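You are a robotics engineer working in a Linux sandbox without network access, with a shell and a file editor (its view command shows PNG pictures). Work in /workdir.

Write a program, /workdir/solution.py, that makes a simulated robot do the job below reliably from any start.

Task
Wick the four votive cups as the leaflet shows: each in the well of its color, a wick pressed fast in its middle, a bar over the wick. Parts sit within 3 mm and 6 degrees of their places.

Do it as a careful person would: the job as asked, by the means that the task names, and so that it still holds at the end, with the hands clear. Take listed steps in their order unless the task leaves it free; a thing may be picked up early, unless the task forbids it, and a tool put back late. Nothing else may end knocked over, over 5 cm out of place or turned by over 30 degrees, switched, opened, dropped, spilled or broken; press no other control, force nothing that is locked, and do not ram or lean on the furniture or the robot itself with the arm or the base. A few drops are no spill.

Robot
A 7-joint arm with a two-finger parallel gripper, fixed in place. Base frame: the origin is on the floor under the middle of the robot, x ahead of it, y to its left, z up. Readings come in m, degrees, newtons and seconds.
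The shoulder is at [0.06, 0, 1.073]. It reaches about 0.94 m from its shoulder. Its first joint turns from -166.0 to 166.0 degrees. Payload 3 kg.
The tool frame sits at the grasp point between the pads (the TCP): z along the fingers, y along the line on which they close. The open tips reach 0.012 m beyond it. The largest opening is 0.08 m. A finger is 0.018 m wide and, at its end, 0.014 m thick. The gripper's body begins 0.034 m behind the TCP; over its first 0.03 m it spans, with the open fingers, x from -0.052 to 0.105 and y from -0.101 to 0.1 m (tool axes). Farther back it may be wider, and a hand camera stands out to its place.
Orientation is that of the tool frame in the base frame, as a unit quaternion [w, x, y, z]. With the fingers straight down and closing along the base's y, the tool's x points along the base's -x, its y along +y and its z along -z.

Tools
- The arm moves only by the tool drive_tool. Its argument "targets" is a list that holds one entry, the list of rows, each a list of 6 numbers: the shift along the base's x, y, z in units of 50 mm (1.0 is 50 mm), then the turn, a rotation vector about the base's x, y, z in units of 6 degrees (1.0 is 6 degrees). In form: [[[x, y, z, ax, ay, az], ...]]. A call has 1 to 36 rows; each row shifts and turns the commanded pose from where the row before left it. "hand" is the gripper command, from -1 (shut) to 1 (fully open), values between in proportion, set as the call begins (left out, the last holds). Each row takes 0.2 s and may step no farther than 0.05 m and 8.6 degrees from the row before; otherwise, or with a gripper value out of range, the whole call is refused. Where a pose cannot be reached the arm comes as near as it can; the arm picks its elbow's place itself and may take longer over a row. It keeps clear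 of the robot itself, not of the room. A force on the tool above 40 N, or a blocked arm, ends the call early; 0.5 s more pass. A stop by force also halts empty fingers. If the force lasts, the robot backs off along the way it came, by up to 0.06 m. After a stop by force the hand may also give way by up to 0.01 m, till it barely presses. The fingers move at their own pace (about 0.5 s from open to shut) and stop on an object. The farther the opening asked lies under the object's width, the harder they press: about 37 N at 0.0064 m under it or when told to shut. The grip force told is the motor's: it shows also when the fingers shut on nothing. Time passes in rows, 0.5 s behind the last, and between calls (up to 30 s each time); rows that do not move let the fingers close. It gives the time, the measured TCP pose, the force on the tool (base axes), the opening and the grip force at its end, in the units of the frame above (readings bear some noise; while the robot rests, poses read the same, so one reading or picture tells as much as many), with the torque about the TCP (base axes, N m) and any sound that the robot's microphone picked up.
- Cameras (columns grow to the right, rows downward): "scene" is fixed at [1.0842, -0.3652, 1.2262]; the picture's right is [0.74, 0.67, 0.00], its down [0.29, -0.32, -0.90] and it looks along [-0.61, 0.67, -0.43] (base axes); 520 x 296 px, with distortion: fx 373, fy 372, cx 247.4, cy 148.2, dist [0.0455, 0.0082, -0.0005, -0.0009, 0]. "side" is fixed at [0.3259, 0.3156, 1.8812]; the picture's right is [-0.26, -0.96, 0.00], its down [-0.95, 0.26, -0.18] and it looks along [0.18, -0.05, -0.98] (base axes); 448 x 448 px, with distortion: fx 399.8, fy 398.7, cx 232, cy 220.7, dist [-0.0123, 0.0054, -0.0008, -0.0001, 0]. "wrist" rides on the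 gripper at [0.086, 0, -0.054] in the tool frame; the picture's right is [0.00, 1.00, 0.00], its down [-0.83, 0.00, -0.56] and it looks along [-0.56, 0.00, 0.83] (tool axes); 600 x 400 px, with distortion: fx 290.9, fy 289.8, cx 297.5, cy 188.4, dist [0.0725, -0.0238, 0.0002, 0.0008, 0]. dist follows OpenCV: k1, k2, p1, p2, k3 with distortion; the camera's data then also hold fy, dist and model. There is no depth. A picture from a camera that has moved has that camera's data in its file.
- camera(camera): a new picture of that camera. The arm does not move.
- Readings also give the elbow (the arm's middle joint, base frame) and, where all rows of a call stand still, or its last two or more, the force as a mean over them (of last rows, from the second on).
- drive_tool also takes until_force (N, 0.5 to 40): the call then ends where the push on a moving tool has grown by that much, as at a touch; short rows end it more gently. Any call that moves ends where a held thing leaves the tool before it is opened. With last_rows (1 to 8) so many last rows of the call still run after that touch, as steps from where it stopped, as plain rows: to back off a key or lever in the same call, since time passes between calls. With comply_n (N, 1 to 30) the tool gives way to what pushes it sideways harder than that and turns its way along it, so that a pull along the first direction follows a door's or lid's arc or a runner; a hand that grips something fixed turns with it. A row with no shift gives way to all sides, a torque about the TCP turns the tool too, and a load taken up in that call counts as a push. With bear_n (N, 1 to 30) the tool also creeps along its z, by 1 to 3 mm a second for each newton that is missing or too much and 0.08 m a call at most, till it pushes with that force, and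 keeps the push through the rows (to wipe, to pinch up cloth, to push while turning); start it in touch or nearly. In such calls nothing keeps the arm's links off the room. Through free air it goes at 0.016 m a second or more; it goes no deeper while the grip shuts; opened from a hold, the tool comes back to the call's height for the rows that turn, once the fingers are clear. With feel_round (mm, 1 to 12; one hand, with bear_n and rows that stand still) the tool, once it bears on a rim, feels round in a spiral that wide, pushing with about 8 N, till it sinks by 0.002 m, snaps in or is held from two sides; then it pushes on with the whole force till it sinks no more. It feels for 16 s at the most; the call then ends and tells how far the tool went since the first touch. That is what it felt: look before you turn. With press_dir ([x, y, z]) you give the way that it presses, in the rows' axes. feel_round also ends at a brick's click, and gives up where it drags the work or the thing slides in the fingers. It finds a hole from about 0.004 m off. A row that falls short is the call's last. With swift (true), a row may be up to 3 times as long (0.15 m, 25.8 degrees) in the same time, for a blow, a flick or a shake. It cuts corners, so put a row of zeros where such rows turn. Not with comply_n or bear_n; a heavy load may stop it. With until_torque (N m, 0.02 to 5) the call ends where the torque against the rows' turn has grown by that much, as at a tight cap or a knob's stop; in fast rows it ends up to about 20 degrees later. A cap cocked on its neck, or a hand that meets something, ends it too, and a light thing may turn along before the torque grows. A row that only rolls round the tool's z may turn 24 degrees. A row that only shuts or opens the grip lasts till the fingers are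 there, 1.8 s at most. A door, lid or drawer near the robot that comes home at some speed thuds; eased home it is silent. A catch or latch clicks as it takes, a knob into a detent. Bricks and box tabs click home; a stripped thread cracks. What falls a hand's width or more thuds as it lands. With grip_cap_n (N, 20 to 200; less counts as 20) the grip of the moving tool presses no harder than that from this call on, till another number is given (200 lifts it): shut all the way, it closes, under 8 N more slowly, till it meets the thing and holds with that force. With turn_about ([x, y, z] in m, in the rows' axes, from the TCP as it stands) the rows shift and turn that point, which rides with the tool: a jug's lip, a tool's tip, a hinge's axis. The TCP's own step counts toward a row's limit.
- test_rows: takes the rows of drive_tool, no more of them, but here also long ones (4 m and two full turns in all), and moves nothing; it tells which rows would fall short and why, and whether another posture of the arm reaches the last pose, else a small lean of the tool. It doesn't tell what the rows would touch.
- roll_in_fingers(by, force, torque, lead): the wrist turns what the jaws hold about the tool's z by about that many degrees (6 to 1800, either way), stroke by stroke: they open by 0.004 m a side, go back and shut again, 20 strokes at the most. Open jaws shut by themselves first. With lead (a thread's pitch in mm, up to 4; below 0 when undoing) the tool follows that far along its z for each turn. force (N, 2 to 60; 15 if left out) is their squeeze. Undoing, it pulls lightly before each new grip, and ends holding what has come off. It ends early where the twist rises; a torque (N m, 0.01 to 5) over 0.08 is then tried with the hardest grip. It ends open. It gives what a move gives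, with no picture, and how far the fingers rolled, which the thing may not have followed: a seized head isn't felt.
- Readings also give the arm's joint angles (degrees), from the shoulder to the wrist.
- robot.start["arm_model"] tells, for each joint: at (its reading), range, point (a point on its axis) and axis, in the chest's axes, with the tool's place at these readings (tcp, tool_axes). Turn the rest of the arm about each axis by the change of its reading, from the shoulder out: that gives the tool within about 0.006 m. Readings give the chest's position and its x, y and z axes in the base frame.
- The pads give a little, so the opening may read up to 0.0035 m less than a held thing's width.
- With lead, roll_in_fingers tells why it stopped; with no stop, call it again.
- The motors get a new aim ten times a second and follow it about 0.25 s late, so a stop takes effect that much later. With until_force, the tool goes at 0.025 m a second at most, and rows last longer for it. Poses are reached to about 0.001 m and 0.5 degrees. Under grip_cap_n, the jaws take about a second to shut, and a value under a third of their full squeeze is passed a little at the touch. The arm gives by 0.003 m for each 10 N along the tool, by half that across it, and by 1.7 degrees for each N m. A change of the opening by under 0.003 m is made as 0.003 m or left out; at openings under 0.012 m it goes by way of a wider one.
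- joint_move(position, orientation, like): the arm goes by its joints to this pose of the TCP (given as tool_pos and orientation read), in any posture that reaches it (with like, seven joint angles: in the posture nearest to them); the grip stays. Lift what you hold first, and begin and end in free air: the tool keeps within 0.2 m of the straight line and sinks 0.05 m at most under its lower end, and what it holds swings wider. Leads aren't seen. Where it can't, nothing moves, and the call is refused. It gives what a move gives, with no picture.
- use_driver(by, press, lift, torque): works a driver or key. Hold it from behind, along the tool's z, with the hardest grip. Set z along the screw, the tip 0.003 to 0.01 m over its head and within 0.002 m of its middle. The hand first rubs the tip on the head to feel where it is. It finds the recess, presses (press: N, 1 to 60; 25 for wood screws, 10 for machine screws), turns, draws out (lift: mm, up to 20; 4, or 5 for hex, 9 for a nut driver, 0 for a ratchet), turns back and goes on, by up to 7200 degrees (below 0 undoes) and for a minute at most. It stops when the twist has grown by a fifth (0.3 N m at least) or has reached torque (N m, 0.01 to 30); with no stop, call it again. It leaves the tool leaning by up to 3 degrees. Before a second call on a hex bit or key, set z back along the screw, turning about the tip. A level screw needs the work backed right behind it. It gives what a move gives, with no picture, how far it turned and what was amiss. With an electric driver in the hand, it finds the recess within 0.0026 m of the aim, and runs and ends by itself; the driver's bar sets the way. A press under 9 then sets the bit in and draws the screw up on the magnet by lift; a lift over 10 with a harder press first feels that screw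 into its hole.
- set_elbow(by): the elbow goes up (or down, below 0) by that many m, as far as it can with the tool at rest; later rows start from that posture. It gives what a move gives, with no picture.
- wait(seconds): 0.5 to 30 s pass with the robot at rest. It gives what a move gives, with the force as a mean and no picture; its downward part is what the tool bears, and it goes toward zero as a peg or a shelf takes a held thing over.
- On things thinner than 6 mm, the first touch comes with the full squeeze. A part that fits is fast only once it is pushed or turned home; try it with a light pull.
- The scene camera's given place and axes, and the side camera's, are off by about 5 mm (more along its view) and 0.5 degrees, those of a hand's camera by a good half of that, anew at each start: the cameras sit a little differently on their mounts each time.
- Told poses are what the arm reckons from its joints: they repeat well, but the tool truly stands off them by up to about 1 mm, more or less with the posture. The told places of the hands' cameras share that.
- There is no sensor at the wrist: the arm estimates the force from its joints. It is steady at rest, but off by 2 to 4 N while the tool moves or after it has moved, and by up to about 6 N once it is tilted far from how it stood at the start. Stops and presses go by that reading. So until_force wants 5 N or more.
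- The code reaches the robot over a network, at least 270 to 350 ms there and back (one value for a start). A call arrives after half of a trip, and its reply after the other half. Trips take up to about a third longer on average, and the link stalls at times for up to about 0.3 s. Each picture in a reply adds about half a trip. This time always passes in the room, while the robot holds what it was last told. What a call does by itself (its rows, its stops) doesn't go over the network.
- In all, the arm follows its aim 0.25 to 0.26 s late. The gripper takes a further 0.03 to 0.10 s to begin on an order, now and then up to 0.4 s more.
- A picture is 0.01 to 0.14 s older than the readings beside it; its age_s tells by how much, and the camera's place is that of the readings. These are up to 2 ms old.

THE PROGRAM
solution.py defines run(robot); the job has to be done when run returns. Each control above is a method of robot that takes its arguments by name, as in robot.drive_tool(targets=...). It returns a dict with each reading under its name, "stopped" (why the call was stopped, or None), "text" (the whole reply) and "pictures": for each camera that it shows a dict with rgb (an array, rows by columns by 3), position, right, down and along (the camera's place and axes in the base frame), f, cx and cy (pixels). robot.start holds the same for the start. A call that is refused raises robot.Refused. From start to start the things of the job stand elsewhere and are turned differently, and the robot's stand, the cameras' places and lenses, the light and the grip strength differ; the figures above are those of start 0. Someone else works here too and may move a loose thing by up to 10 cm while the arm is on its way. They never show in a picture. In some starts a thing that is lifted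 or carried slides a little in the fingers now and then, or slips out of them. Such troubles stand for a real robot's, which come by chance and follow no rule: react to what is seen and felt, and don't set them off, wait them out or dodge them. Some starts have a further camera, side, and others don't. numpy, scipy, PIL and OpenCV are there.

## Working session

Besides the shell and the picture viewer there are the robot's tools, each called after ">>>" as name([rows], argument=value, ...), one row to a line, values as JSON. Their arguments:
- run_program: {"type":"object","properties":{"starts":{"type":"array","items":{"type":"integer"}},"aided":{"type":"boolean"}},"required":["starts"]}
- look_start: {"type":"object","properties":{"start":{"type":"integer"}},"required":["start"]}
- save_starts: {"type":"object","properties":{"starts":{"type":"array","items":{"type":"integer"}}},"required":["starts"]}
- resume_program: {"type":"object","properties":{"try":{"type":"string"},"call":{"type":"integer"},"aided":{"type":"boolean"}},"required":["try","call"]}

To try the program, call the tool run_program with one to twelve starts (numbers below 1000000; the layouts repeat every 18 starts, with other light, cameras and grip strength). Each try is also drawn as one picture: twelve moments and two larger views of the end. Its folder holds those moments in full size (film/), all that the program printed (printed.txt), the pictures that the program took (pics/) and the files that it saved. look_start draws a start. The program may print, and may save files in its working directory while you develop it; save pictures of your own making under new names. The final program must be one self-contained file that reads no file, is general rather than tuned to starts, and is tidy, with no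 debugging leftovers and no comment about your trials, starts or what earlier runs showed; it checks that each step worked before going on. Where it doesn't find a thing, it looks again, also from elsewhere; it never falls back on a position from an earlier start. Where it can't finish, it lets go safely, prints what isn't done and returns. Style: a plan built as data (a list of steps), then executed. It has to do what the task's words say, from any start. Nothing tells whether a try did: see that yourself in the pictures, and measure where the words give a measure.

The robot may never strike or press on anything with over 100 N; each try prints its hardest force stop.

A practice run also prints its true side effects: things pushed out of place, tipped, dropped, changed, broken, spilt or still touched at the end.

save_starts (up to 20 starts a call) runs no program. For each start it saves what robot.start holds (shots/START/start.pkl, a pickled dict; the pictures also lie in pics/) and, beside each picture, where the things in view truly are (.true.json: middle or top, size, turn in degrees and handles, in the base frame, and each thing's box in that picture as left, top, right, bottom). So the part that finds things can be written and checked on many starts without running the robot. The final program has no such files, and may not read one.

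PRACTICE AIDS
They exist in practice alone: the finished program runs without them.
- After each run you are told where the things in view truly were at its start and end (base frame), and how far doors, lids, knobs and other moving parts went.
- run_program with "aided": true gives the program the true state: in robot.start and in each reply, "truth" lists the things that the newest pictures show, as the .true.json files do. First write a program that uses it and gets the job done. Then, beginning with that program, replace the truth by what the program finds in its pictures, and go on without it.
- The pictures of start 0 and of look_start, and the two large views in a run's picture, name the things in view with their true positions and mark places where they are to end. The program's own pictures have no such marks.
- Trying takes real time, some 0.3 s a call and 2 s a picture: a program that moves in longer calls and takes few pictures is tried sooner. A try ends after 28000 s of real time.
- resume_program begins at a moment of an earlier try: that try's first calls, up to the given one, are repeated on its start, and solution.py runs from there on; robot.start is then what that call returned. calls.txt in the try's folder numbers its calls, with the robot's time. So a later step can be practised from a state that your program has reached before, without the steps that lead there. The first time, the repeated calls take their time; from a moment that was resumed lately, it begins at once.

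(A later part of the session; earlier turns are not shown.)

```bash
cd /workdir && cat src/b_job.py | sed -n 420,900p
```

```text
            part.misses += bool((off_plate if part.kind == "cup" else on_wood).shows(part.surface()).all())
        for seen in sightings:
            seen.seen_from = float(np.linalg.norm(seen.pose[:3] - view.place))
            seen.doubtful, twin = self.mishap is not None, twin_of(seen, self.loose)
            if not twin and not twin_of(seen, self.dismissed):
                self.loose.append(seen)
            elif twin in standing:
                if seen.seen_from < twin.seen_from or apart(twin.pose, seen.pose) > 0.005:
                    seen.pose[3] = wrap(seen.pose[3], twin.pose[3], 180)
                    twin.pose, twin.seen_from = seen.pose, seen.seen_from
                if seen.score > twin.score:
                    twin.score, twin.colour = seen.score, seen.colour
                twin.misses = 0
        for key in {(part.kind, part.colour) for part in self.loose}:
            surplus = sorted(self.known(*key), key=lambda part: (part.misses, -part.score))[self.still_loose(*key):]
            self.loose = [part for part in self.loose if not (part in surplus and part.misses)]

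    def close_stances(self, place, distance):
        """Three stances round a place, from which it is seen at about that distance."""
        obstacles = self.obstacles()
        for more, tilt, twist in itertools.product((0, 0.04, 0.09), (-22, -10, 0, 15), (0, -45, 45, -90, 90)):
            middle = facing(place, distance + more, azimuth(place) + twist, tilt)
            stances = [middle + np.r_[0.05 * unit(middle[3] + side), 0, 0] for side in (0, 120, 240)]
            if all(reachable(stance) and clearance(stance, 0.08, obstacles) > 0.025 for stance in stances):
                return stances
        return []

    def examine(self, part):
        """Look closely from three sides at a doubtful part. Note how it truly rests, or else dismiss it."""
        views = [self.look_from(stance) for stance in self.close_stances(part.middle, 0.24)]
        self.loose = [other for other in self.loose if other is not part]
        if views:
            strips = [seen for seen in find_strips(views[0], part.kind, part.colour) if apart(seen.middle, part.middle) < 0.03]
            floors = (TABLE, PLATE_TOP, SEATED_RIM)[:1 + self.on_plate(part.middle, 0.04) + self.on_plate(part.middle)]
            pose, quality = recognise(part.kind, views, [part] + strips[:1], floors)
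            seen = Part(part.kind, pose, 0.9, part.colour)
            if quality > 0.55 and not twin_of(seen, self.fixtures()):
                self.loose = [other for other in self.loose if not twin_of(seen, [other])] + [seen]
                return
        self.dismissed.append(part)

    def clear_doubts(self, key):
        for part in self.known(*key):
            if part.doubtful and part.score > 0.75 and part in self.loose:
                self.examine(part)

    def look_for_fallen(self, view, key, near):
        """Examine the likeliest places in the view at which such a part may have come to lie."""
        def promise(seen):
            return seen.score - apart(seen.middle, near) / (1.5 if seen.kind == "cup" else 0.6)

        sure = [part for part in self.fixtures() + self.loose if part.score > 0.75 and not part.misses]
        view = view.without(*[part.surface() for part in sure if part is not self.plate])
        strips = [seen for seen in find_strips(view, *key) if promise(seen) > 0.15 and not twin_of(seen, self.dismissed)]
        for seen in sorted(strips, key=promise, reverse=True)[:3]:
            if key in self.missing():
                self.examine(seen)

    def search(self, keys, near):
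        """Look from more and more places, beginning near there, till none of these parts is missing."""
        angles = azimuth(self.plate.pose) + np.arange(-60, 61, 15)
        stances = [stance_at(around(radius, angle, z), angle, tilt) for angle in angles[np.abs(angles) < 135]
                   for radius, z, tilt in ((0.52, 1.05, -22), (0.64, 1.0, -8))]
        stances = [stance for stance in stances if clearance(stance, 0.08, self.leaflet.surface()) > 0.04]
        stances.sort(key=lambda stance: apart(stance, near))
        if self.mishap is not None:
            stances = self.close_stances(pose_at(near, TABLE), 0.3)[:2] + stances
        for stance in stances:
            if not set(keys).intersection(self.missing()):
                return
            view = self.look_from(stance)
            self.take_stock(view)
            for key in keys if self.mishap is not None else ():
                self.clear_doubts(key)
                if key in self.missing():
                    self.look_for_fallen(view, key, near)
        self.mishap, self.dismissed = near if self.mishap is None else self.mishap, []

    def track_plate(self, view):
        """Measure the plate anew in this view, and move what stands on it along. Tells whether it was there."""
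        view = view.without(*[part.surface() for parts in self.placed.values() for part in parts.values()])
        pose, quality = measure("plate", view, self.plate.pose, STANDING["plate"])
        if quality > 0.6:
            self.move_plate(pose)
        return quality > 0.6

    def move_plate(self, pose):
        for parts in self.placed.values():
            for part in parts.values():
                part.pose[:2] = carry((part.pose[:3] - self.plate.pose[:3]) @ axes_of(self.plate.pose), pose)[:2]
                part.pose[3] += wrap(pose[3] - self.plate.pose[3])
        self.plate.pose = pose

    def find_plate_again(self):
        middle = azimuth(self.plate.pose)
        for angle in middle + np.array([0, -15, 15, -30, 30]):
            view = self.look_from(stance_at(around(0.56, angle, 1.06), angle, -22))
            pose, score = find_plate(view)
            if score > 0.3:
                self.move_plate(measure("plate", view, pose, STANDING["plate"])[0])
                return
        raise Setback("the plate is not to be seen")

    # Getting about

    def route(self, goal):
        """Stances that lead to the goal: up, across by a way that clears the leaflet, and down."""
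        start, step = self.arm.stance, 0.022 if self.held else 0.045
        ends = raised(start, CRUISE), raised(goal, CRUISE)
        for radius in (None, 0.68, 0.62, 0.54, 0.46):
            inner = [stance_at(around(min(radius, apart(end, SHOULDER)), azimuth(end), end[2]), end[3])
                     for end in ends if radius]
            way = [ends[0], *inner, ends[1]]
            across = np.array([ends[0]] + [stance for a, b in zip(way, way[1:]) for stance in sweep(a, b, step)])
            if self.ready():
                across[:, 2] = self.carrying_heights(across, start[2], goal[2])
            gaps = [clearance(stance, 0.08, self.leaflet.surface()) if self.leaflet else 1 for stance in across]
            if min(gaps) > min(0.035, gaps[0] - 0.002, gaps[-1] - 0.002) and all(map(reachable, across[2:-1])):
                break
        return sweep(start, across[0], 0.65 * step) + list(across[1:]) + sweep(across[-1], goal, 0.55 * step)

    def carrying_heights(self, way, first, last):
        """Heights along the way at which the held part just clears all things, so that it could not fall far."""
        load = (carry(SURFACES[self.held.kind], self.held_pose()) - self.arm.place) @ self.arm.axes
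        obstacles = self.obstacles()
        needed = np.clip([least_height(stance, self.arm.opening, load, obstacles) for stance in way], min(first, last), CRUISE)
        needed[[0, -1]] = np.maximum(needed[[0, -1]], [first, last])
        steps = np.arange(len(way))
        return (needed - 0.015 * np.maximum(np.abs(steps - steps[:, None]) - 1, 0)).max(1)

    def travel(self, goal, opening=None):
        if self.arm.contorted and not self.held:
            self.arm.regroup()
        for _ in range(2):
            arrived = self.arm.follow(self.route(goal), opening)
            self.check_hold()
            if arrived:
                return
            self.arm.regroup()
        self.shunned.append(goal)
        raise Setback("the arm does not get where it should")

    def ready(self):
        """Whether a part is held in such a way that it can be placed."""
        return bool(self.held and self.held_grip.apt and not self.held_grip.tipping)

    def check_hold(self):
        """Give up a part that has slipped out; over a well, it is taken to have fallen into it."""
        if self.held and self.arm.opening < self.held_grip.width / 4:
            kind = self.held.kind
            self.mishap, self.dismissed = self.arm.place, []
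            for colour in COLOURS:
                if self.held and kind not in self.placed[colour] and apart(self.well(colour), self.arm.place) < 0.008:
                    self.let_go(colour)
            self.held = None
            raise Setback(f"the {kind} slipped out of the fingers")

    def held_pose(self):
        """Where the held part is if it has not slid."""
        stance = self.arm.stance
        yaw = stance[3] if self.held.kind == "bar" else 0
        return pose_at(stance, stance[2] - GRIP_HEIGHT[self.held.kind], yaw)

    def hidden(self):
        """The body that blocks the camera's sight, if one is held."""
        return [carry(SURFACES[self.held.kind] * 1.15, self.held_pose())] if self.held else []

    # Fetching a part

    def choose(self, kind, colour):
        self.clear_doubts((kind, colour))
        if (kind, colour) in self.missing():
            places = [part.pose for part in self.known(kind, colour) if part.misses] + [self.mishap, self.arm.place]
            self.search([(kind, colour)], next(place for place in places if place is not None))
        options = [(part, *best_grip(part, self.obstacles(part), self.shunned)) for part in self.known(kind, colour)]
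        options = [option for option in options if option[1]]
        if not options:
            raise Setback(f"there is no {kind} that the hand can get at")
        return min(options, key=lambda option: option[2] + 200 * (option[0].misses + max(0.8 - option[0].score, 0)))[:2]

    def confirm(self, part, view):
        """Measure a loose part closely. Tells whether it is still where it was."""
        in_front = [other.surface() for other in self.fixtures() + self.loose if other is not part
                    and other.kind == "cup" and apart(other.pose, view.place) < apart(part.pose, view.place) - 0.01]
        pose, quality = measure(part.kind, view.without(*in_front), part.pose, FALLEN if part.lean else STANDING[part.kind])
        if quality > GOOD_FIT:
            part.pose[[0, 1, 3]], part.seen_from = pose[[0, 1, 3]], float(np.linalg.norm(pose[:3] - view.place))
        return quality > GOOD_FIT

    def approach(self, part, grip):
        """Bring the open fingers round the part, looking on the way. Tells whether it is between them."""
        self.travel(backed_off(grip.stance(part), LOOK_DISTANCE), grip.opening)
        view = self.look()
        self.take_stock(view)
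        if part not in self.loose:
            return False
        if not self.confirm(part, view):
            part.misses, part.doubtful = part.misses + 1, self.mishap is not None
            if part.misses > 3:
                self.loose.remove(part)
            return False
        part.misses, part.score = 0, max(part.score, 0.8)
        if part.doubtful or way_gap(grip.stance(part), grip.opening, part, self.obstacles(part)) < LEAST_GAP:
            return False
        free = self.arm.follow(sweep(self.arm.stance, backed_off(grip.stance(part), LAST_LOOK_DISTANCE), 0.015))
        if free and self.confirm(part, self.look()):
            self.arm.shift(level(backed_off(grip.stance(part), LAST_LOOK_DISTANCE)[:3] - self.arm.place))
            free = self.arm.ease(grip.stance(part)[:3] - self.arm.place)
            if free and self.confirm(part, self.look()) and apart(grip.stance(part), self.arm.place) < 0.0025:
                return True
        if not free:
            self.shunned.append(grip.stance(part))
        part.doubtful = not part.standing
        self.back_away(grip.stance(part))
        return False

    def back_away(self, stance):
        fingers = tool_axes(stance)[:, 2]
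        self.arm.shift(((stance[:3] - self.arm.place) @ fingers - LOOK_DISTANCE) * fingers, 0.015)

    def pick_up(self, part, grip):
        """Close on the part and lift it. Tells whether it is held."""
        self.arm.grip(0)
        if not grip.width / 4 < self.arm.opening < grip.width + 0.003:
            self.arm.grip(grip.opening)
            self.back_away(grip.stance(part))
            return False
        self.loose.remove(part)
        self.held, self.held_grip = part, grip
        self.arm.shift(0.02 * UP, 0.007, rest=0)
        self.check_hold()
        return True

    def free_spot(self):
        """The stance that sets the held part down where it is easy to take again, and the part as it rests there."""
        part, grip, obstacles = self.held, self.held_grip, self.obstacles()
        table = Delaunay(np.r_[self.table_marks, self.plate.surface()][:, :2])
        spots = np.array([around(radius, angle, 0) for radius in np.arange(0.45, 0.73, 0.03) for angle in range(-30, 131, 3)])
        spots = [spot for spot in spots[table.find_simplex(spots[:, :2]) >= 0]
                 if np.linalg.norm(obstacles[:, :2] - spot[:2], axis=1).min() > 0.06]
        efforts = [apart(spot, part.pose) + 3 * min(apart(spot, mark) for mark in self.table_marks) for spot in spots]
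        choices = sorted(itertools.product(range(len(spots)), range(-150, 181, 30)),
                         key=lambda choice: efforts[choice[0]] + abs(choice[1]) / 300)
        for margin, (number, twist) in itertools.product((0.03, EASY_GAP), choices):
            spot = spots[number]
            stance, laid = grip.release(part, spot, part.pose[3] + azimuth(spot) - azimuth(part.pose) + twist)
            stance[2] += max(LEAST_GAP + 0.001 - headroom(stance), 0)
            unhindered = min(margin, clearance(stance, None, laid.surface()) - 0.001)
            if way_gap(stance, grip.opening, laid, obstacles) >= max(unhindered, LEAST_GAP) \
                    and not any(alike(stance, other) for other in self.shunned) \
                    and best_grip(laid, obstacles, apt_only=True)[1] < (90 if laid.lean else 6):
                return stance, laid
        return grip.stance(part), part

    def set_down(self):
        """Put the held part on a free place of the table, or else back where it was, and leave it there."""
        stance, laid = self.free_spot()
        self.travel(raised(stance, stance[2] + 0.02))
        self.arm.ease(stance[:3] + 0.001 * UP - self.arm.place)
        self.held = None
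        self.arm.grip(self.held_grip.opening)
        self.back_away(stance)
        self.loose.append(laid)

    def fetch(self, kind, colour=None):
        """End up holding such a part, ready to be placed."""
        for _ in range(12):
            if self.ready() and (self.held.kind, self.held.colour) == (kind, colour):
                return
            if self.held:
                self.set_down()
            part, grip = self.choose(kind, colour)
            if self.approach(part, grip):
                self.pick_up(part, grip)
        raise Setback(f"no {kind} could be picked up")

    # Working over a well

    def station(self, colour, z):
        """The hand's stance over a well, with its fingers closing along the plate."""
        well = self.well(colour)
        stances = [stance_at([*well[:2], 0.815], heading_at(well, self.plate.pose[3] + side)) for side in (-90, 90)]
        best = min(stances, key=lambda stance: abs(stance[3] - azimuth(well)) + 1000 * (not reachable(stance))
                   + 10000 * max(0.025 - clearance(stance, 0.03, self.leaflet.surface()), 0))
        return raised(best, z)

    def bring(self, colour, z):
        """Carry the held part to its well from beside the plate, not over the other cups."""
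        across = unit(self.plate.pose[3] + 90)
        side = np.sign((self.arm.place - self.plate.pose[:3]) @ across)
        beside = self.station(colour, z) + np.r_[(0.1 * side - WELL_ASIDE) * across, 0, 0]
        if apart(self.arm.place, self.well(colour)) > 0.12 and reachable(beside) \
                and clearance(beside, 0.03, self.leaflet.surface()) > 0.035:
            self.travel(beside)
        self.hover(colour, z)

    def hover(self, colour, z):
        """Go over a well and make sure of the plate; gives the view from there."""
        for _ in range(3):
            view = self.look_from(self.station(colour, z))
            if not self.track_plate(view.without(*self.hidden())):
                self.find_plate_again()
            elif apart(self.well(colour), self.arm.place) < 0.004:
                return view
        raise Setback("the plate does not stay put")

    def measure_held(self, view):
        """Where the held part truly is; it may have slid or swung in the fingers."""
        kind, spread, search, leans = HELD[self.held.kind]
        pose, quality = measure(kind, view, [self.held_pose() + [0, 0, 0, 0, 0, lean] for lean in leans], spread, search)
        if quality < GOOD_FIT:
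            self.arm.rise(CRUISE)
            self.check_hold()
            kind = self.held.kind
            self.set_down()
            raise Setback(f"the {kind} does not sit right in the fingers")
        return pose

    def without_bar(self, colour, view):
        return view.without(*[part.surface() for part in self.placed[colour].values() if part.kind == "bar"])

    def measure_rim(self, colour, view):
        pose, quality = measure("rim", self.without_bar(colour, view), pose_at(self.well(colour), SEATED_RIM),
                                STANDING["cup"], (0.003, 0.003, 0))
        if quality < GOOD_FIT:
            raise Setback(f"the {colour} cup does not show in its well")
        return pose

    def close_in(self, miss, tolerance):
        """Shift by a level miss unless it is within the tolerance. Tells whether it was."""
        if np.linalg.norm(level(miss)) >= tolerance:
            self.arm.shift(level(miss) * (0.8 if np.linalg.norm(level(miss)) < 0.0015 else 1), 0.004)
        return np.linalg.norm(level(miss)) < tolerance

    def line_up(self, miss_in, slack=0.0):
        """Get the held part upright and over its aim; miss_in(view, held pose) tells what is left to go."""
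        for tolerance in NEAR_ENOUGH + slack:
            view = self.look()
            pose = self.measure_held(view)
            righting = np.degrees(np.cross(axes_of(pose)[:, 2], UP))
            if self.held.kind != "wick" and np.linalg.norm(righting) > 1.3:
                self.arm.drive([(np.zeros(3), righting)])
            elif self.close_in(miss_in(view.without(carry(SURFACES[self.held.kind], pose)), pose), tolerance):
                break
        return pose

    def let_go(self, colour):
        part, self.held = self.held, None
        self.arm.grip(RELEASE[part.kind])
        part.pose = pose_at(self.well(colour), IN_PLACE[part.kind], self.arm.stance[3] * (part.kind == "bar"))
        self.placed[colour][part.kind] = part

    def stand_clear(self):
        self.arm.shift(0.03 * UP, 0.006, rest=0)

    def check_seat(self, kind, colour):
        """Make sure that a cup or a bar sits as it should; if not, it counts as loose again. Gives the view."""
        if self.held:
            self.set_down()
        part = self.placed[colour][kind]
        wanted = pose_at(self.well(colour), IN_PLACE[kind], wrap(self.plate.pose[3] + 90, part.pose[3], 180))
        for z in (0.885, 0.87):
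            view = self.hover(colour, z)
            wanted[:2] = self.well(colour)[:2]
            seen = view if kind == "bar" else self.without_bar(colour, view)
            pose, quality = measure(kind, seen, wanted, SEATED[kind], (0.003, 0.003, 0))
            off = np.abs(pose - wanted)
            if quality > GOOD_FIT and np.all(off < [0.0025, 0.0025, 0.003, 5, 3, 3]):
                return view
        del self.placed[colour][kind]
        twists = range(-40, 41, 4) if kind == "bar" else [0]
        pose, quality = measure(kind, seen, [wanted + [0, 0, 0.004, twist, 0, 0] for twist in twists], FREE, (0.012, 0.012, 0.005))
        self.mishap = self.well(colour)
        if quality > GOOD_FIT:
            self.loose.append(Part(kind, pose, 1.0, part.colour))
        raise Setback(f"the {kind} does not sit in its place")

    # The steps

    def survey(self):
        """Find the plate, the leaflet and the parts, and how the camera truly sits."""
        scene = self.arm.robot.start["pictures"]["scene"]
        eye, along = np.array(scene["position"]), np.array(scene["along"])
        middle = azimuth(eye + along * (TABLE - eye[2]) / along[2])
        views, angles = [], []

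        def look_round(wanted):
            wanted = [angle for angle in np.clip(wanted, -125, 125) if all(abs(angle - done) > 9 for done in angles)]
            while wanted:
                angle = min(wanted[0], wanted[-1], key=lambda end: abs(end - azimuth(self.arm.place)))
                wanted = [other for other in wanted if abs(other - angle) > 9]
                views.append(self.look_from(stance_at(around(0.56, angle, 1.06), angle, -22)))
                angles.append(angle)

        for width in (20, 50, 110):
            look_round(middle + np.arange(-width, width + 1, 20))
            plate, score = max(map(find_plate, views), key=lambda found: found[1])
            if score > 0.45:
                break
        else:
            raise Setback("the plate is not to be seen")
        look_round(azimuth(plate) + np.arange(-45, 46, 18))
        leaflet, score = find_leaflet(views, plate)
        if score < 0.5:
            raise Setback("the leaflet is not to be seen")
        self.plate, self.leaflet = Part("plate", plate), Part("leaflet", leaflet)

        views += [self.look_from(self.plate_view(twist)) for twist in (175, 90, 0, -90)]
        whole = [view for view in views if view.shows(posed(PLATE_EDGES, plate)[0]).mean() > 0.5]
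        self.mount, self.plate.pose, quality = calibrate(whole, plate)
        for view in views:
            view.remount(self.mount)
        self.slots = read_labels(views, self.plate.pose)
        if quality < 0.7 or len(self.slots) < len(COLOURS):
            raise Setback("the plate's wells and labels cannot be made out")
        self.leaflet.pose = fit(lambda pose: [(view, posed(LEAFLET_EDGES, pose), 0) for view in views], leaflet,
                                [0.006, 0.006, 0, 1, 0, 0], (7, 5, 4, 3, 2, 2))[0] - np.r_[0.004 * unit(leaflet[3] + 90), 0, 0, 0]
        for view in views:
            self.take_stock(view)
        self.search(self.missing(), self.arm.place)
        self.table_marks = np.array([part.pose[:3] for part in self.loose if part.score > 0.75])

    def plate_view(self, twist):
        """A stance that shows the plate to a hand turned by so much from straight out."""
        outward = azimuth(self.plate.pose)
        for inward in np.arange(0.04, 0.3, 0.02):
            for tilt in (-34, -20, -10, 0) if twist > 135 else (-20, -10, 0):
                stance = raised(facing(self.plate.pose[:3] - inward * unit(outward), 0.26, outward + twist, tilt), 0.93)
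                if reachable(stance) and clearance(stance, 0.08, self.leaflet.surface()) > 0.04:
                    return stance
        raise Setback("there is no room to look at the plate")

    def seat_cup(self, colour):
        def miss_in(view, cup):
            self.track_plate(view)
            return self.well(colour) - carry([0, 0, -CUP_HEIGHT], cup)

        if "cup" not in self.placed[colour]:
            self.fetch("cup", colour)
            self.bring(colour, 0.865)
            self.arm.shift(self.well(colour) + (0.014 + CUP_HEIGHT + GRIP_HEIGHT["cup"]) * UP - self.arm.place, 0.015)
            self.check_hold()
            cup = self.line_up(miss_in, 0.0002)
            seated = self.arm.place[2] + SEATED_RIM - cup[2]
            self.arm.ease((seated - 0.001 - self.arm.place[2]) * UP)
            if self.arm.place[2] > seated + 0.003:
                self.arm.feel_in(10, 4)
            self.check_hold()
            if self.arm.place[2] > seated + 0.003:
                raise Setback("the cup does not go into its well")
            self.let_go(colour)
            self.stand_clear()
        self.check_seat("cup", colour)

    def fix_wick(self, colour):
        if "wick" not in self.placed[colour]:
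            self.fetch("wick")
            self.bring(colour, 0.89)
            wick = self.line_up(lambda view, wick: self.measure_rim(colour, view)[:3] - wick[:3], 0.0005)
            self.arm.shift((IN_PLACE["wick"] + 0.016 - wick[2]) * UP, 0.01)
            self.arm.ease(-0.013 * UP)
            self.let_go(colour)
            self.stand_clear()
        if not any(self.make_fast(colour) for _ in range(3)):
            raise Setback("the wick does not stand a light pull")
        self.pressed.add(colour)

    def make_fast(self, colour):
        """Hold the standing wick by its very tip and press it down again and again. Tells whether it got fast."""
        if self.held:
            self.set_down()
        self.hover(colour, 0.885)
        offset = self.wick_offset(colour)
        self.arm.shift(self.station(colour, 0.86)[:3] - self.arm.place, 0.02, opening=RELEASE["wick"])
        tip = level(self.measure_rim(colour, self.look())[:3] + offset) + WICK_TIP * UP
        self.arm.shift(tip + PINCH_HEIGHT * UP - self.arm.place, 0.005)
        self.arm.grip(0, 20)
        at_rest, in_hand = self.look(), level(tip - self.arm.place)
        self.arm.creep(PULL_HEIGHT)
        self.centre_wick(colour, in_hand)
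        fast = any(self.press_and_pull(colour, depth, at_rest) for depth in PRESS_DEPTHS)
```

```bash
cd /workdir && cat src/b_job.py | sed -n 900,1019p; cat src/z_debug.py; cat dev/judge.py; cat dev/build.sh
```

```text
        fast = any(self.press_and_pull(colour, depth, at_rest) for depth in PRESS_DEPTHS)
        self.arm.grip(RELEASE["wick"])
        self.stand_clear()
        return fast

    def centre_wick(self, colour, in_hand):
        """Bring the wick, which hangs about so far off the hand's middle, over the middle of its cup."""
        for tolerance in NEAR_ENOUGH:
            view = self.look()
            wick, _ = fit(lambda pose: [(view, posed(ROD, pose), WICK_WIDTH)],
                          pose_at(self.arm.place + in_hand, IN_PLACE["wick"]), [0.001, 0.001, 0, 0, 0, 0], (6, 4, 3, 2, 1.5))
            if self.close_in(self.measure_rim(colour, view)[:3] - wick[:3], tolerance):
                break

    def press_and_pull(self, colour, depth, at_rest):
        """Press the pinched wick so many millimetres deep, then lift it a little. Tells whether the cup came along."""
        if self.arm.opening < WICK_WIDTH / 4:
            raise Setback("the wick is not between the fingers")
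        self.arm.creep(2 - PULL_HEIGHT)
        pushes = []
        while sum(push > 1.3 for push in pushes) < depth and len(pushes) < 4 + depth:
            pushes.append(self.arm.creep(-1))
        self.arm.creep(depth + PULL_HEIGHT)
        return has_risen(self.measure_rim(colour, at_rest), at_rest, self.look())

    def wick_offset(self, colour):
        """Where the standing wick's upper end is, from its cup's middle, as seen from either side."""
        station, views, rims = self.station(colour, 0.872), [], []
        for side in (-1, 1):
            self.arm.shift(station[:3] + side * 0.04 * unit(station[3] + 90) - self.arm.place, 0.02)
            views.append(self.look().without(*self.hidden()))
            rims.append(self.measure_rim(colour, views[-1]))

        def model(offset):
            foot = (IN_PLACE["wick"] - SEATED_RIM) * UP
            rod = ROD_END if "bar" in self.placed[colour] else ROD
            return [(view, posed(rod, np.r_[rim[:3] + foot, 0, 0, 0] + offset), WICK_WIDTH) for view, rim in zip(views, rims)]

        offset, quality = fit(model, np.zeros(6), [0.001, 0.001, 0, 0, 1.5, 1.5], (6, 4, 3, 2, 1.5, 1.5))
        if quality < GOOD_FIT:
            raise Setback(f"no wick stands upright in the {colour} cup")
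        return level(carry([0, 0, WICK_HEIGHT - 0.015], offset))

    def lay_bar(self, colour):
        if "bar" not in self.placed[colour]:
            if colour not in self.pressed:
                self.fix_wick(colour)
            self.fetch("bar")
            self.bring(colour, 0.885)
            offset = self.wick_offset(colour)
            self.arm.shift(self.station(colour, 0.872)[:3] - self.arm.place, 0.02, rest=0)
            self.arm.shift(-0.011 * UP, 0.006)
            self.check_hold()
            bar = self.line_up(lambda view, bar: self.measure_rim(colour, view)[:3] + offset - carry([0, 0, -0.005], bar))
            seated = self.arm.place[2] + IN_PLACE["bar"] - bar[2]
            self.arm.ease((seated + 0.001 - self.arm.place[2]) * UP)
            self.check_hold()
            if self.arm.place[2] > seated + 0.003:
                self.pressed.discard(colour)
                raise Setback("the bar does not go down onto the cup")
            self.let_go(colour)
            self.stand_clear()
        view = self.check_seat("bar", colour)
        if fit(lambda pose: [(view, posed(ROD_END, pose), WICK_WIDTH)], self.placed[colour]["wick"].pose,
               [0.001, 0.001, 0, 0, 0, 0])[1] < GOOD_FIT:
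            raise Setback("the wick does not show above the bar")

    def review(self, colour):
        """Make sure that bar, wick and cup still sit as they should."""
        self.lay_bar(colour)
        self.check_seat("cup", colour)

    def withdraw(self):
        if self.held:
            self.set_down()
        self.arm.rise(CRUISE)
        angle = azimuth(self.arm.place)
        self.travel(stance_at(around(0.5, angle, 1.05), angle, -10), 0.08)

    def break_off(self):
        """After a setback: let go of anything that is not being carried, and get clear."""
        if not self.held and self.arm.opening < RELEASE["wick"] / 2:
            self.arm.grip(RELEASE["bar"])
        self.arm.rise(CRUISE)


# ------------------------------------------------------------------------------------------------------------ the plan

@dataclass
class Step:
    name: str
    action: object
    arguments: tuple = ()
    needs: tuple = ()


PLAN = [
    Step("survey of the table", Job.survey),
    *[Step(f"{c} cup", Job.seat_cup, (c,), ("survey of the table",)) for c in COLOURS],
    *[Step(f"wick in the {c} cup", Job.fix_wick, (c,), (f"{c} cup",)) for c in COLOURS],
    *[Step(f"bar on the {c} cup", Job.lay_bar, (c,), (f"wick in the {c} cup",)) for c in COLOURS],
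    *[Step(f"last look at the {c} cup", Job.review, (c,), (f"bar on the {c} cup",)) for c in COLOURS[::-1]],
    Step("withdrawal of the hand", Job.withdraw),
]
ATTEMPTS = 4


def run(robot):
    job, done = Job(robot), set()
    for step in PLAN:
        for _ in range(ATTEMPTS * done.issuperset(step.needs)):
            try:
                step.action(job, *step.arguments)
                done.add(step.name)
                break
            except (Setback, robot.Refused) as setback:
                print(f"{step.name}: {setback}")
                job.break_off()
    undone = [step.name for step in PLAN if step.name not in done]
    print("Not done: " + ", ".join(undone) if undone else "All four cups are wicked.")


# ---- dev logging
import functools as _ft, json as _json, time as _time, traceback as _tb
np.set_printoptions(precision=4,suppress=True,linewidth=200)
_f=open('out.txt','w'); _S={'t':0,'n':0,'truth':None,'d':0}; _L=[]; _A=[]
def _log(*a): _f.write('%6.1f #%d '%(_S['t'],_S['n'])+'  '*_S['d']+' '.join(map(str,a))+'\n'); _f.flush()
_print=print
def print(*a): _log('PRINT',*a); _print(*a)
def _s(x):
    if isinstance(x,Part): return f'<{x.kind} {x.colour or ""} {np.round(x.pose[:4],4)} l{x.pose[4]:.0f} p{x.pose[5]:.0f} s{x.score:.2f} m{x.misses}{"?"*x.doubtful}>'
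    if isinstance(x,Grip): return f'<g {x.turned}{x.skew:+} t{x.tilt}{x.tipping:+} h{x.hold} w{x.width}>'
    if isinstance(x,np.ndarray): return str(np.round(x,4)) if x.size<10 else 'arr'
    if isinstance(x,(tuple,list)): return '('+','.join(map(_s,x))+')' if len(x)<8 else 'list'
    if isinstance(x,(float,np.floating)): return '%.4f'%x
    return str(x) if isinstance(x,(str,int,bool,np.bool_,type(None))) else ''
def _wrap(cls,name,enter=False):
    f=getattr(cls,name)
    @_ft.wraps(f)
    def g(self,*a,**k):
        if enter: _log('>',name,*map(_s,a))
        _S['d']+=enter
        try: r=f(self,*a,**k)
        finally: _S['d']-=enter
        if not enter or r is not None: _log('<' if enter else '=',name,*(() if enter else map(_s,a)),'->',_s(r))
        return r
    setattr(cls,name,g)
for _n in('survey','seat_cup','fix_wick','lay_bar','search','find_plate_again','set_down','approach','check_seat','make_fast','line_up','wick_offset'): _wrap(Job,_n,True)
for _n in('pick_up','free_spot'): _wrap(Job,_n)
_wrap(Arm,'regroup'); _wrap(Arm,'feel_in')
for _st in PLAN: _st.action=getattr(Job,_st.action.__name__)
def _near(kind,p):
    ts=[t for t in _S['truth'] or [] if kind.split()[-1].replace('rim','cup') in t['name']]
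    if not ts: return ''
    t=min(ts,key=lambda t:apart(t['centre'],p)); z=t['foot_top_z'][kind!='wick']
    return 'err %s tilt %s'%(np.round((p[:3]-[*t['centre'][:2],z])*1000,1),t['tilt'])
_measure=measure
def measure(kind,view,guess,spread,*a):
    p,q=_measure(kind,view,guess,spread,*a); guess=np.atleast_2d(guess)[0]; view=np.atleast_1d(view)[0]
    if not _S.get('quiet'): _log('m',kind,'q%.2f'%q,'d',np.round((p-guess)*[1e3,1e3,1e3,1,1,1],1),'tool',np.round((p[:3]-view.tool)@view.tool_axes*1000,1) if apart(p,view.tool)<0.05 else '',_near(kind,p))
    return p,q
_cal=calibrate
def calibrate(v,p):
    r=_cal(v,p); _log('calibrate',len(v),_s(r)); _json.dump(r[0].tolist(),open('mount.json','w')); return r
_ts=Job.take_stock
def _take(self,view):
    b=set(map(id,self.loose)); old=list(self.loose); _ts(self,view)
    new=[p for p in self.loose if id(p) not in b]; gone=[p for p in old if p not in self.loose]
    if new or gone: _log('stock +',*map(_s,new),'-',*map(_s,gone))
Job.take_stock=_take
_ex=Job.examine; _rec=recognise
def recognise(kind,views,*a):
    _S['quiet']=1; t=_time.process_time(); p,q=_rec(kind,views,*a); _S['quiet']=0; m=Part(kind,p).middle
    ts=[t for t in _S['truth'] or [] if kind in t['name']]; tr=min(ts,key=lambda t:apart(t['centre'],m)) if ts else None
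    _log('recognise',_s(Part(kind,p,q)),'mid',_s(m),'truth',tr and (tr['centre'],tr['tilt']),'cpu %.1f'%(_time.process_time()-t)); return p,q
def _examine(self,part):
    _log('examine',_s(part)); _ex(self,part)
Job.examine=_examine
class _Late(BaseException): pass
_CAP=[1700]
class _R:
    def __init__(s,r): s.r=r; s.start=r.start; s.Refused=r.Refused; s.last=r.start
    def __getattr__(s,n):
        def f(**k):
            if _S['t']>_CAP[0]: raise _Late()
            l=getattr(s.r,n)(**k); _S['n']+=1; _S['t']=l.get('time_s',_S['t'])
            if 'truth' in l and n=='camera': _S['truth']=l['truth']
            if n=='camera': _L.append(dict(tag='x',n=_S['n'],truth=l.get('truth'),**{q:s.last[q] for q in('time_s','tool_pos','orientation','opening','joint angles')})); _json.dump(_L,open('log.json','w'))
            elif 'tool_pos' in l: s.last=l
            if n=='drive_tool':
                _S['aim']=_S.get('aim',np.array(s.start['tool_pos']))+0.05*np.sum(k['targets'][0],0)[:3]; e=np.array(l['tool_pos'])-_S['aim']
                _A.append([_S['n'],*np.round(e*1000,1),*np.round(50*np.sum(k['targets'][0],0)[:3],1),len(k['targets'][0]),int(bool(l['stopped']) or 'short' in l['text']),l['force'][2]])
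            if l.get('stopped') or n=='joint_move' or 'short' in l.get('text',''): _S['aim']=np.array(l['tool_pos'])
            odd=[x for x in l.get('text','').split('\n') if any(w in x for w in('heard','short','left','leav'))]
            if l.get('stopped') or odd: _log('STOP',l.get('stopped'),odd,l.get('tool_pos'),l.get('force'),l.get('opening'),l.get('joint angles'))
            return l
        return f
_run=run
def run(robot):
    try: _run(_R(robot))
    except _Late: print('TIME CAP')
    except Exception: _log(_tb.format_exc()); _print(_tb.format_exc()[-600:])
    _log('end'); _json.dump(np.array(_A).tolist(),open('aim.json','w'))


# ---- after the job: log the true end state, then tip every cup to see whether its wick is fast
import random
_rnd=random.Random(); _V={}
def _tn(name,p):
    ts=sorted((t for t in _S['truth'] if name in t['name']),key=lambda t:apart(t['centre'],p)); return ts[0] if ts else None
_cr=Arm.creep
def _creep(self,n):
    if n>PULL_HEIGHT and _V.get('quick'): p=self.push; self.drive([(n*0.001*UP,np.zeros(3))],rest=2); r=self.push-p
    else: r=_cr(self,n)
    _V.setdefault('F',[]).append(round(r,1)); return r
Arm.creep=_creep
_pp=Job.press_and_pull
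def _pp2(self,c,depth,v):
    _V.update(quick=VARY and _rnd.random()<0.4,F=[]); w0=_tn('wick',self.arm.place); r=_pp(self,c,depth,v); cu=_tn(c,self.arm.place); w=_tn('wick',self.arm.place)
    _log('PULL',_json.dumps(dict(c=c,depth=depth,seen=r,z=cu['foot_top_z'][0],wz=w['foot_top_z'][0],tilt=w0['tilt'],hand=np.round(self.arm.axes[2,:2]*57.3,2).tolist(),op=self.arm.opening,**_V))); return r
Job.press_and_pull=_pp2; VARY=True
_ci=Job.close_in
def _ci2(self,m,t):
    r=_ci(self,m,t); _log('miss',np.round(m@self.arm.axes*1000,2)[:2],r); return r
Job.close_in=_ci2
_lg=Job.let_go
def _lg2(self,c):
    if self.held.kind=='bar': self.look(); _log('BAR SEATED',c,self.arm.reading['force'])
    _lg(self,c)
Job.let_go=_lg2
def tip(j,a,c):
    j.hover(c,0.885); w=level(j.well(c)); wk=_tn('wick',w); b=_tn('bar',w); cu=_tn('cup',w); end=[cu['name'],cu['centre'],cu['tilt'],wk['centre'],wk['tilt'],b['centre'],b['tilt']]
    a.shift(w+0.85*UP-a.place,0.02,opening=0.072); a.shift(w+0.805*UP-a.place,0.01); a.grip(0); a.shift(0.02*UP,0.005); a.rise(0.95); j.placed[c].clear()
    az=azimuth(j.plate.pose)-75; s=stance_at(around(0.45,az,1.05),az+90); a.follow(j.route(s)+sweep(s,stance_at(s,az+90,-108))); j.look()
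    cu=_tn(c,a.place); wk=_tn('wick',a.place); held=a.opening>0.04
    ok=bool(cu and wk and abs(cu['tilt']-wk['tilt'])<2 and abs(np.linalg.norm(np.subtract(cu['centre'],wk['centre']))-0.0175)<0.002)
    r=[c,ok,held,cu and [cu['tilt'],cu['centre']],wk and [wk['tilt'],wk['centre']],end]; a.follow(sweep(a.stance,s),0.08); return r
_J=[]; _ji=Job.__init__
def _init(self,r): _ji(self,r); _J.append(self)
Job.__init__=_init
_job=_run
def _run(robot):
    _job(robot); j=_J[0]; out=open('trials.txt','w'); _log('JOB END')
    for c in COLOURS:
        if len(j.placed[c])==3:
            try: out.write(_json.dumps(tip(j,j.arm,c))+'\n'); out.flush()
            except Setback as e: print('judge',e); j.break_off()
#!/bin/sh
cd /workdir; cat src/a_vision.py src/b_job.py > sol.py
if [ "$1" = final ]; then cp sol.py solution.py; else cat sol.py src/z_debug.py $2 > solution.py; fi
python3 -c "import ast;ast.parse(open('/workdir/solution.py').read())"
```

```bash
cd /workdir; ls; ls dev; ls tries 2>/dev/null | tail -5
```

```text
dev
pics
runs
shots
sol.py
solution.py
src
start0
a.png
a_vision_v1.py
a_vision_v2.py
a_vision_v3.py
a_vision_v4.py
a_vision_v5.py
aided.py
at.py
b.png
b_job_v1.py
b_job_v2.py
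b_job_v3.py
b_job_v4.py
b_job_v5.py
base.py
build.sh
collect.py
crop.py
dl.sh
dl2.py
drop.py
ds.py
exp.py
exp10.py
exp11.py
exp12.py
exp2.py
exp3.py
exp4.py
exp5.py
exp6.py
exp7.py
exp8.py
exp9.py
fk.py
head.py
judge.py
m.py
m_scene.png
m_side.png
m_wrist.png
mont.py
mounts.pkl
o.png
plan.py
probe.py
stat.py
t1.py
t10.py
t11.py
t12.py
t13.py
t14.py
t15.py
t16.py
t17.py
t18.py
t19.py
t2.py
t20.py
t21.py
t22.py
t23.py
t24.py
t25.py
t26.py
t27.py
t28.py
t29.py
t3.py
t4.pkl
t4.py
t5.py
t6.py
t7.py
t8.py
t9.py
tr.py
u.py
vis.py
```

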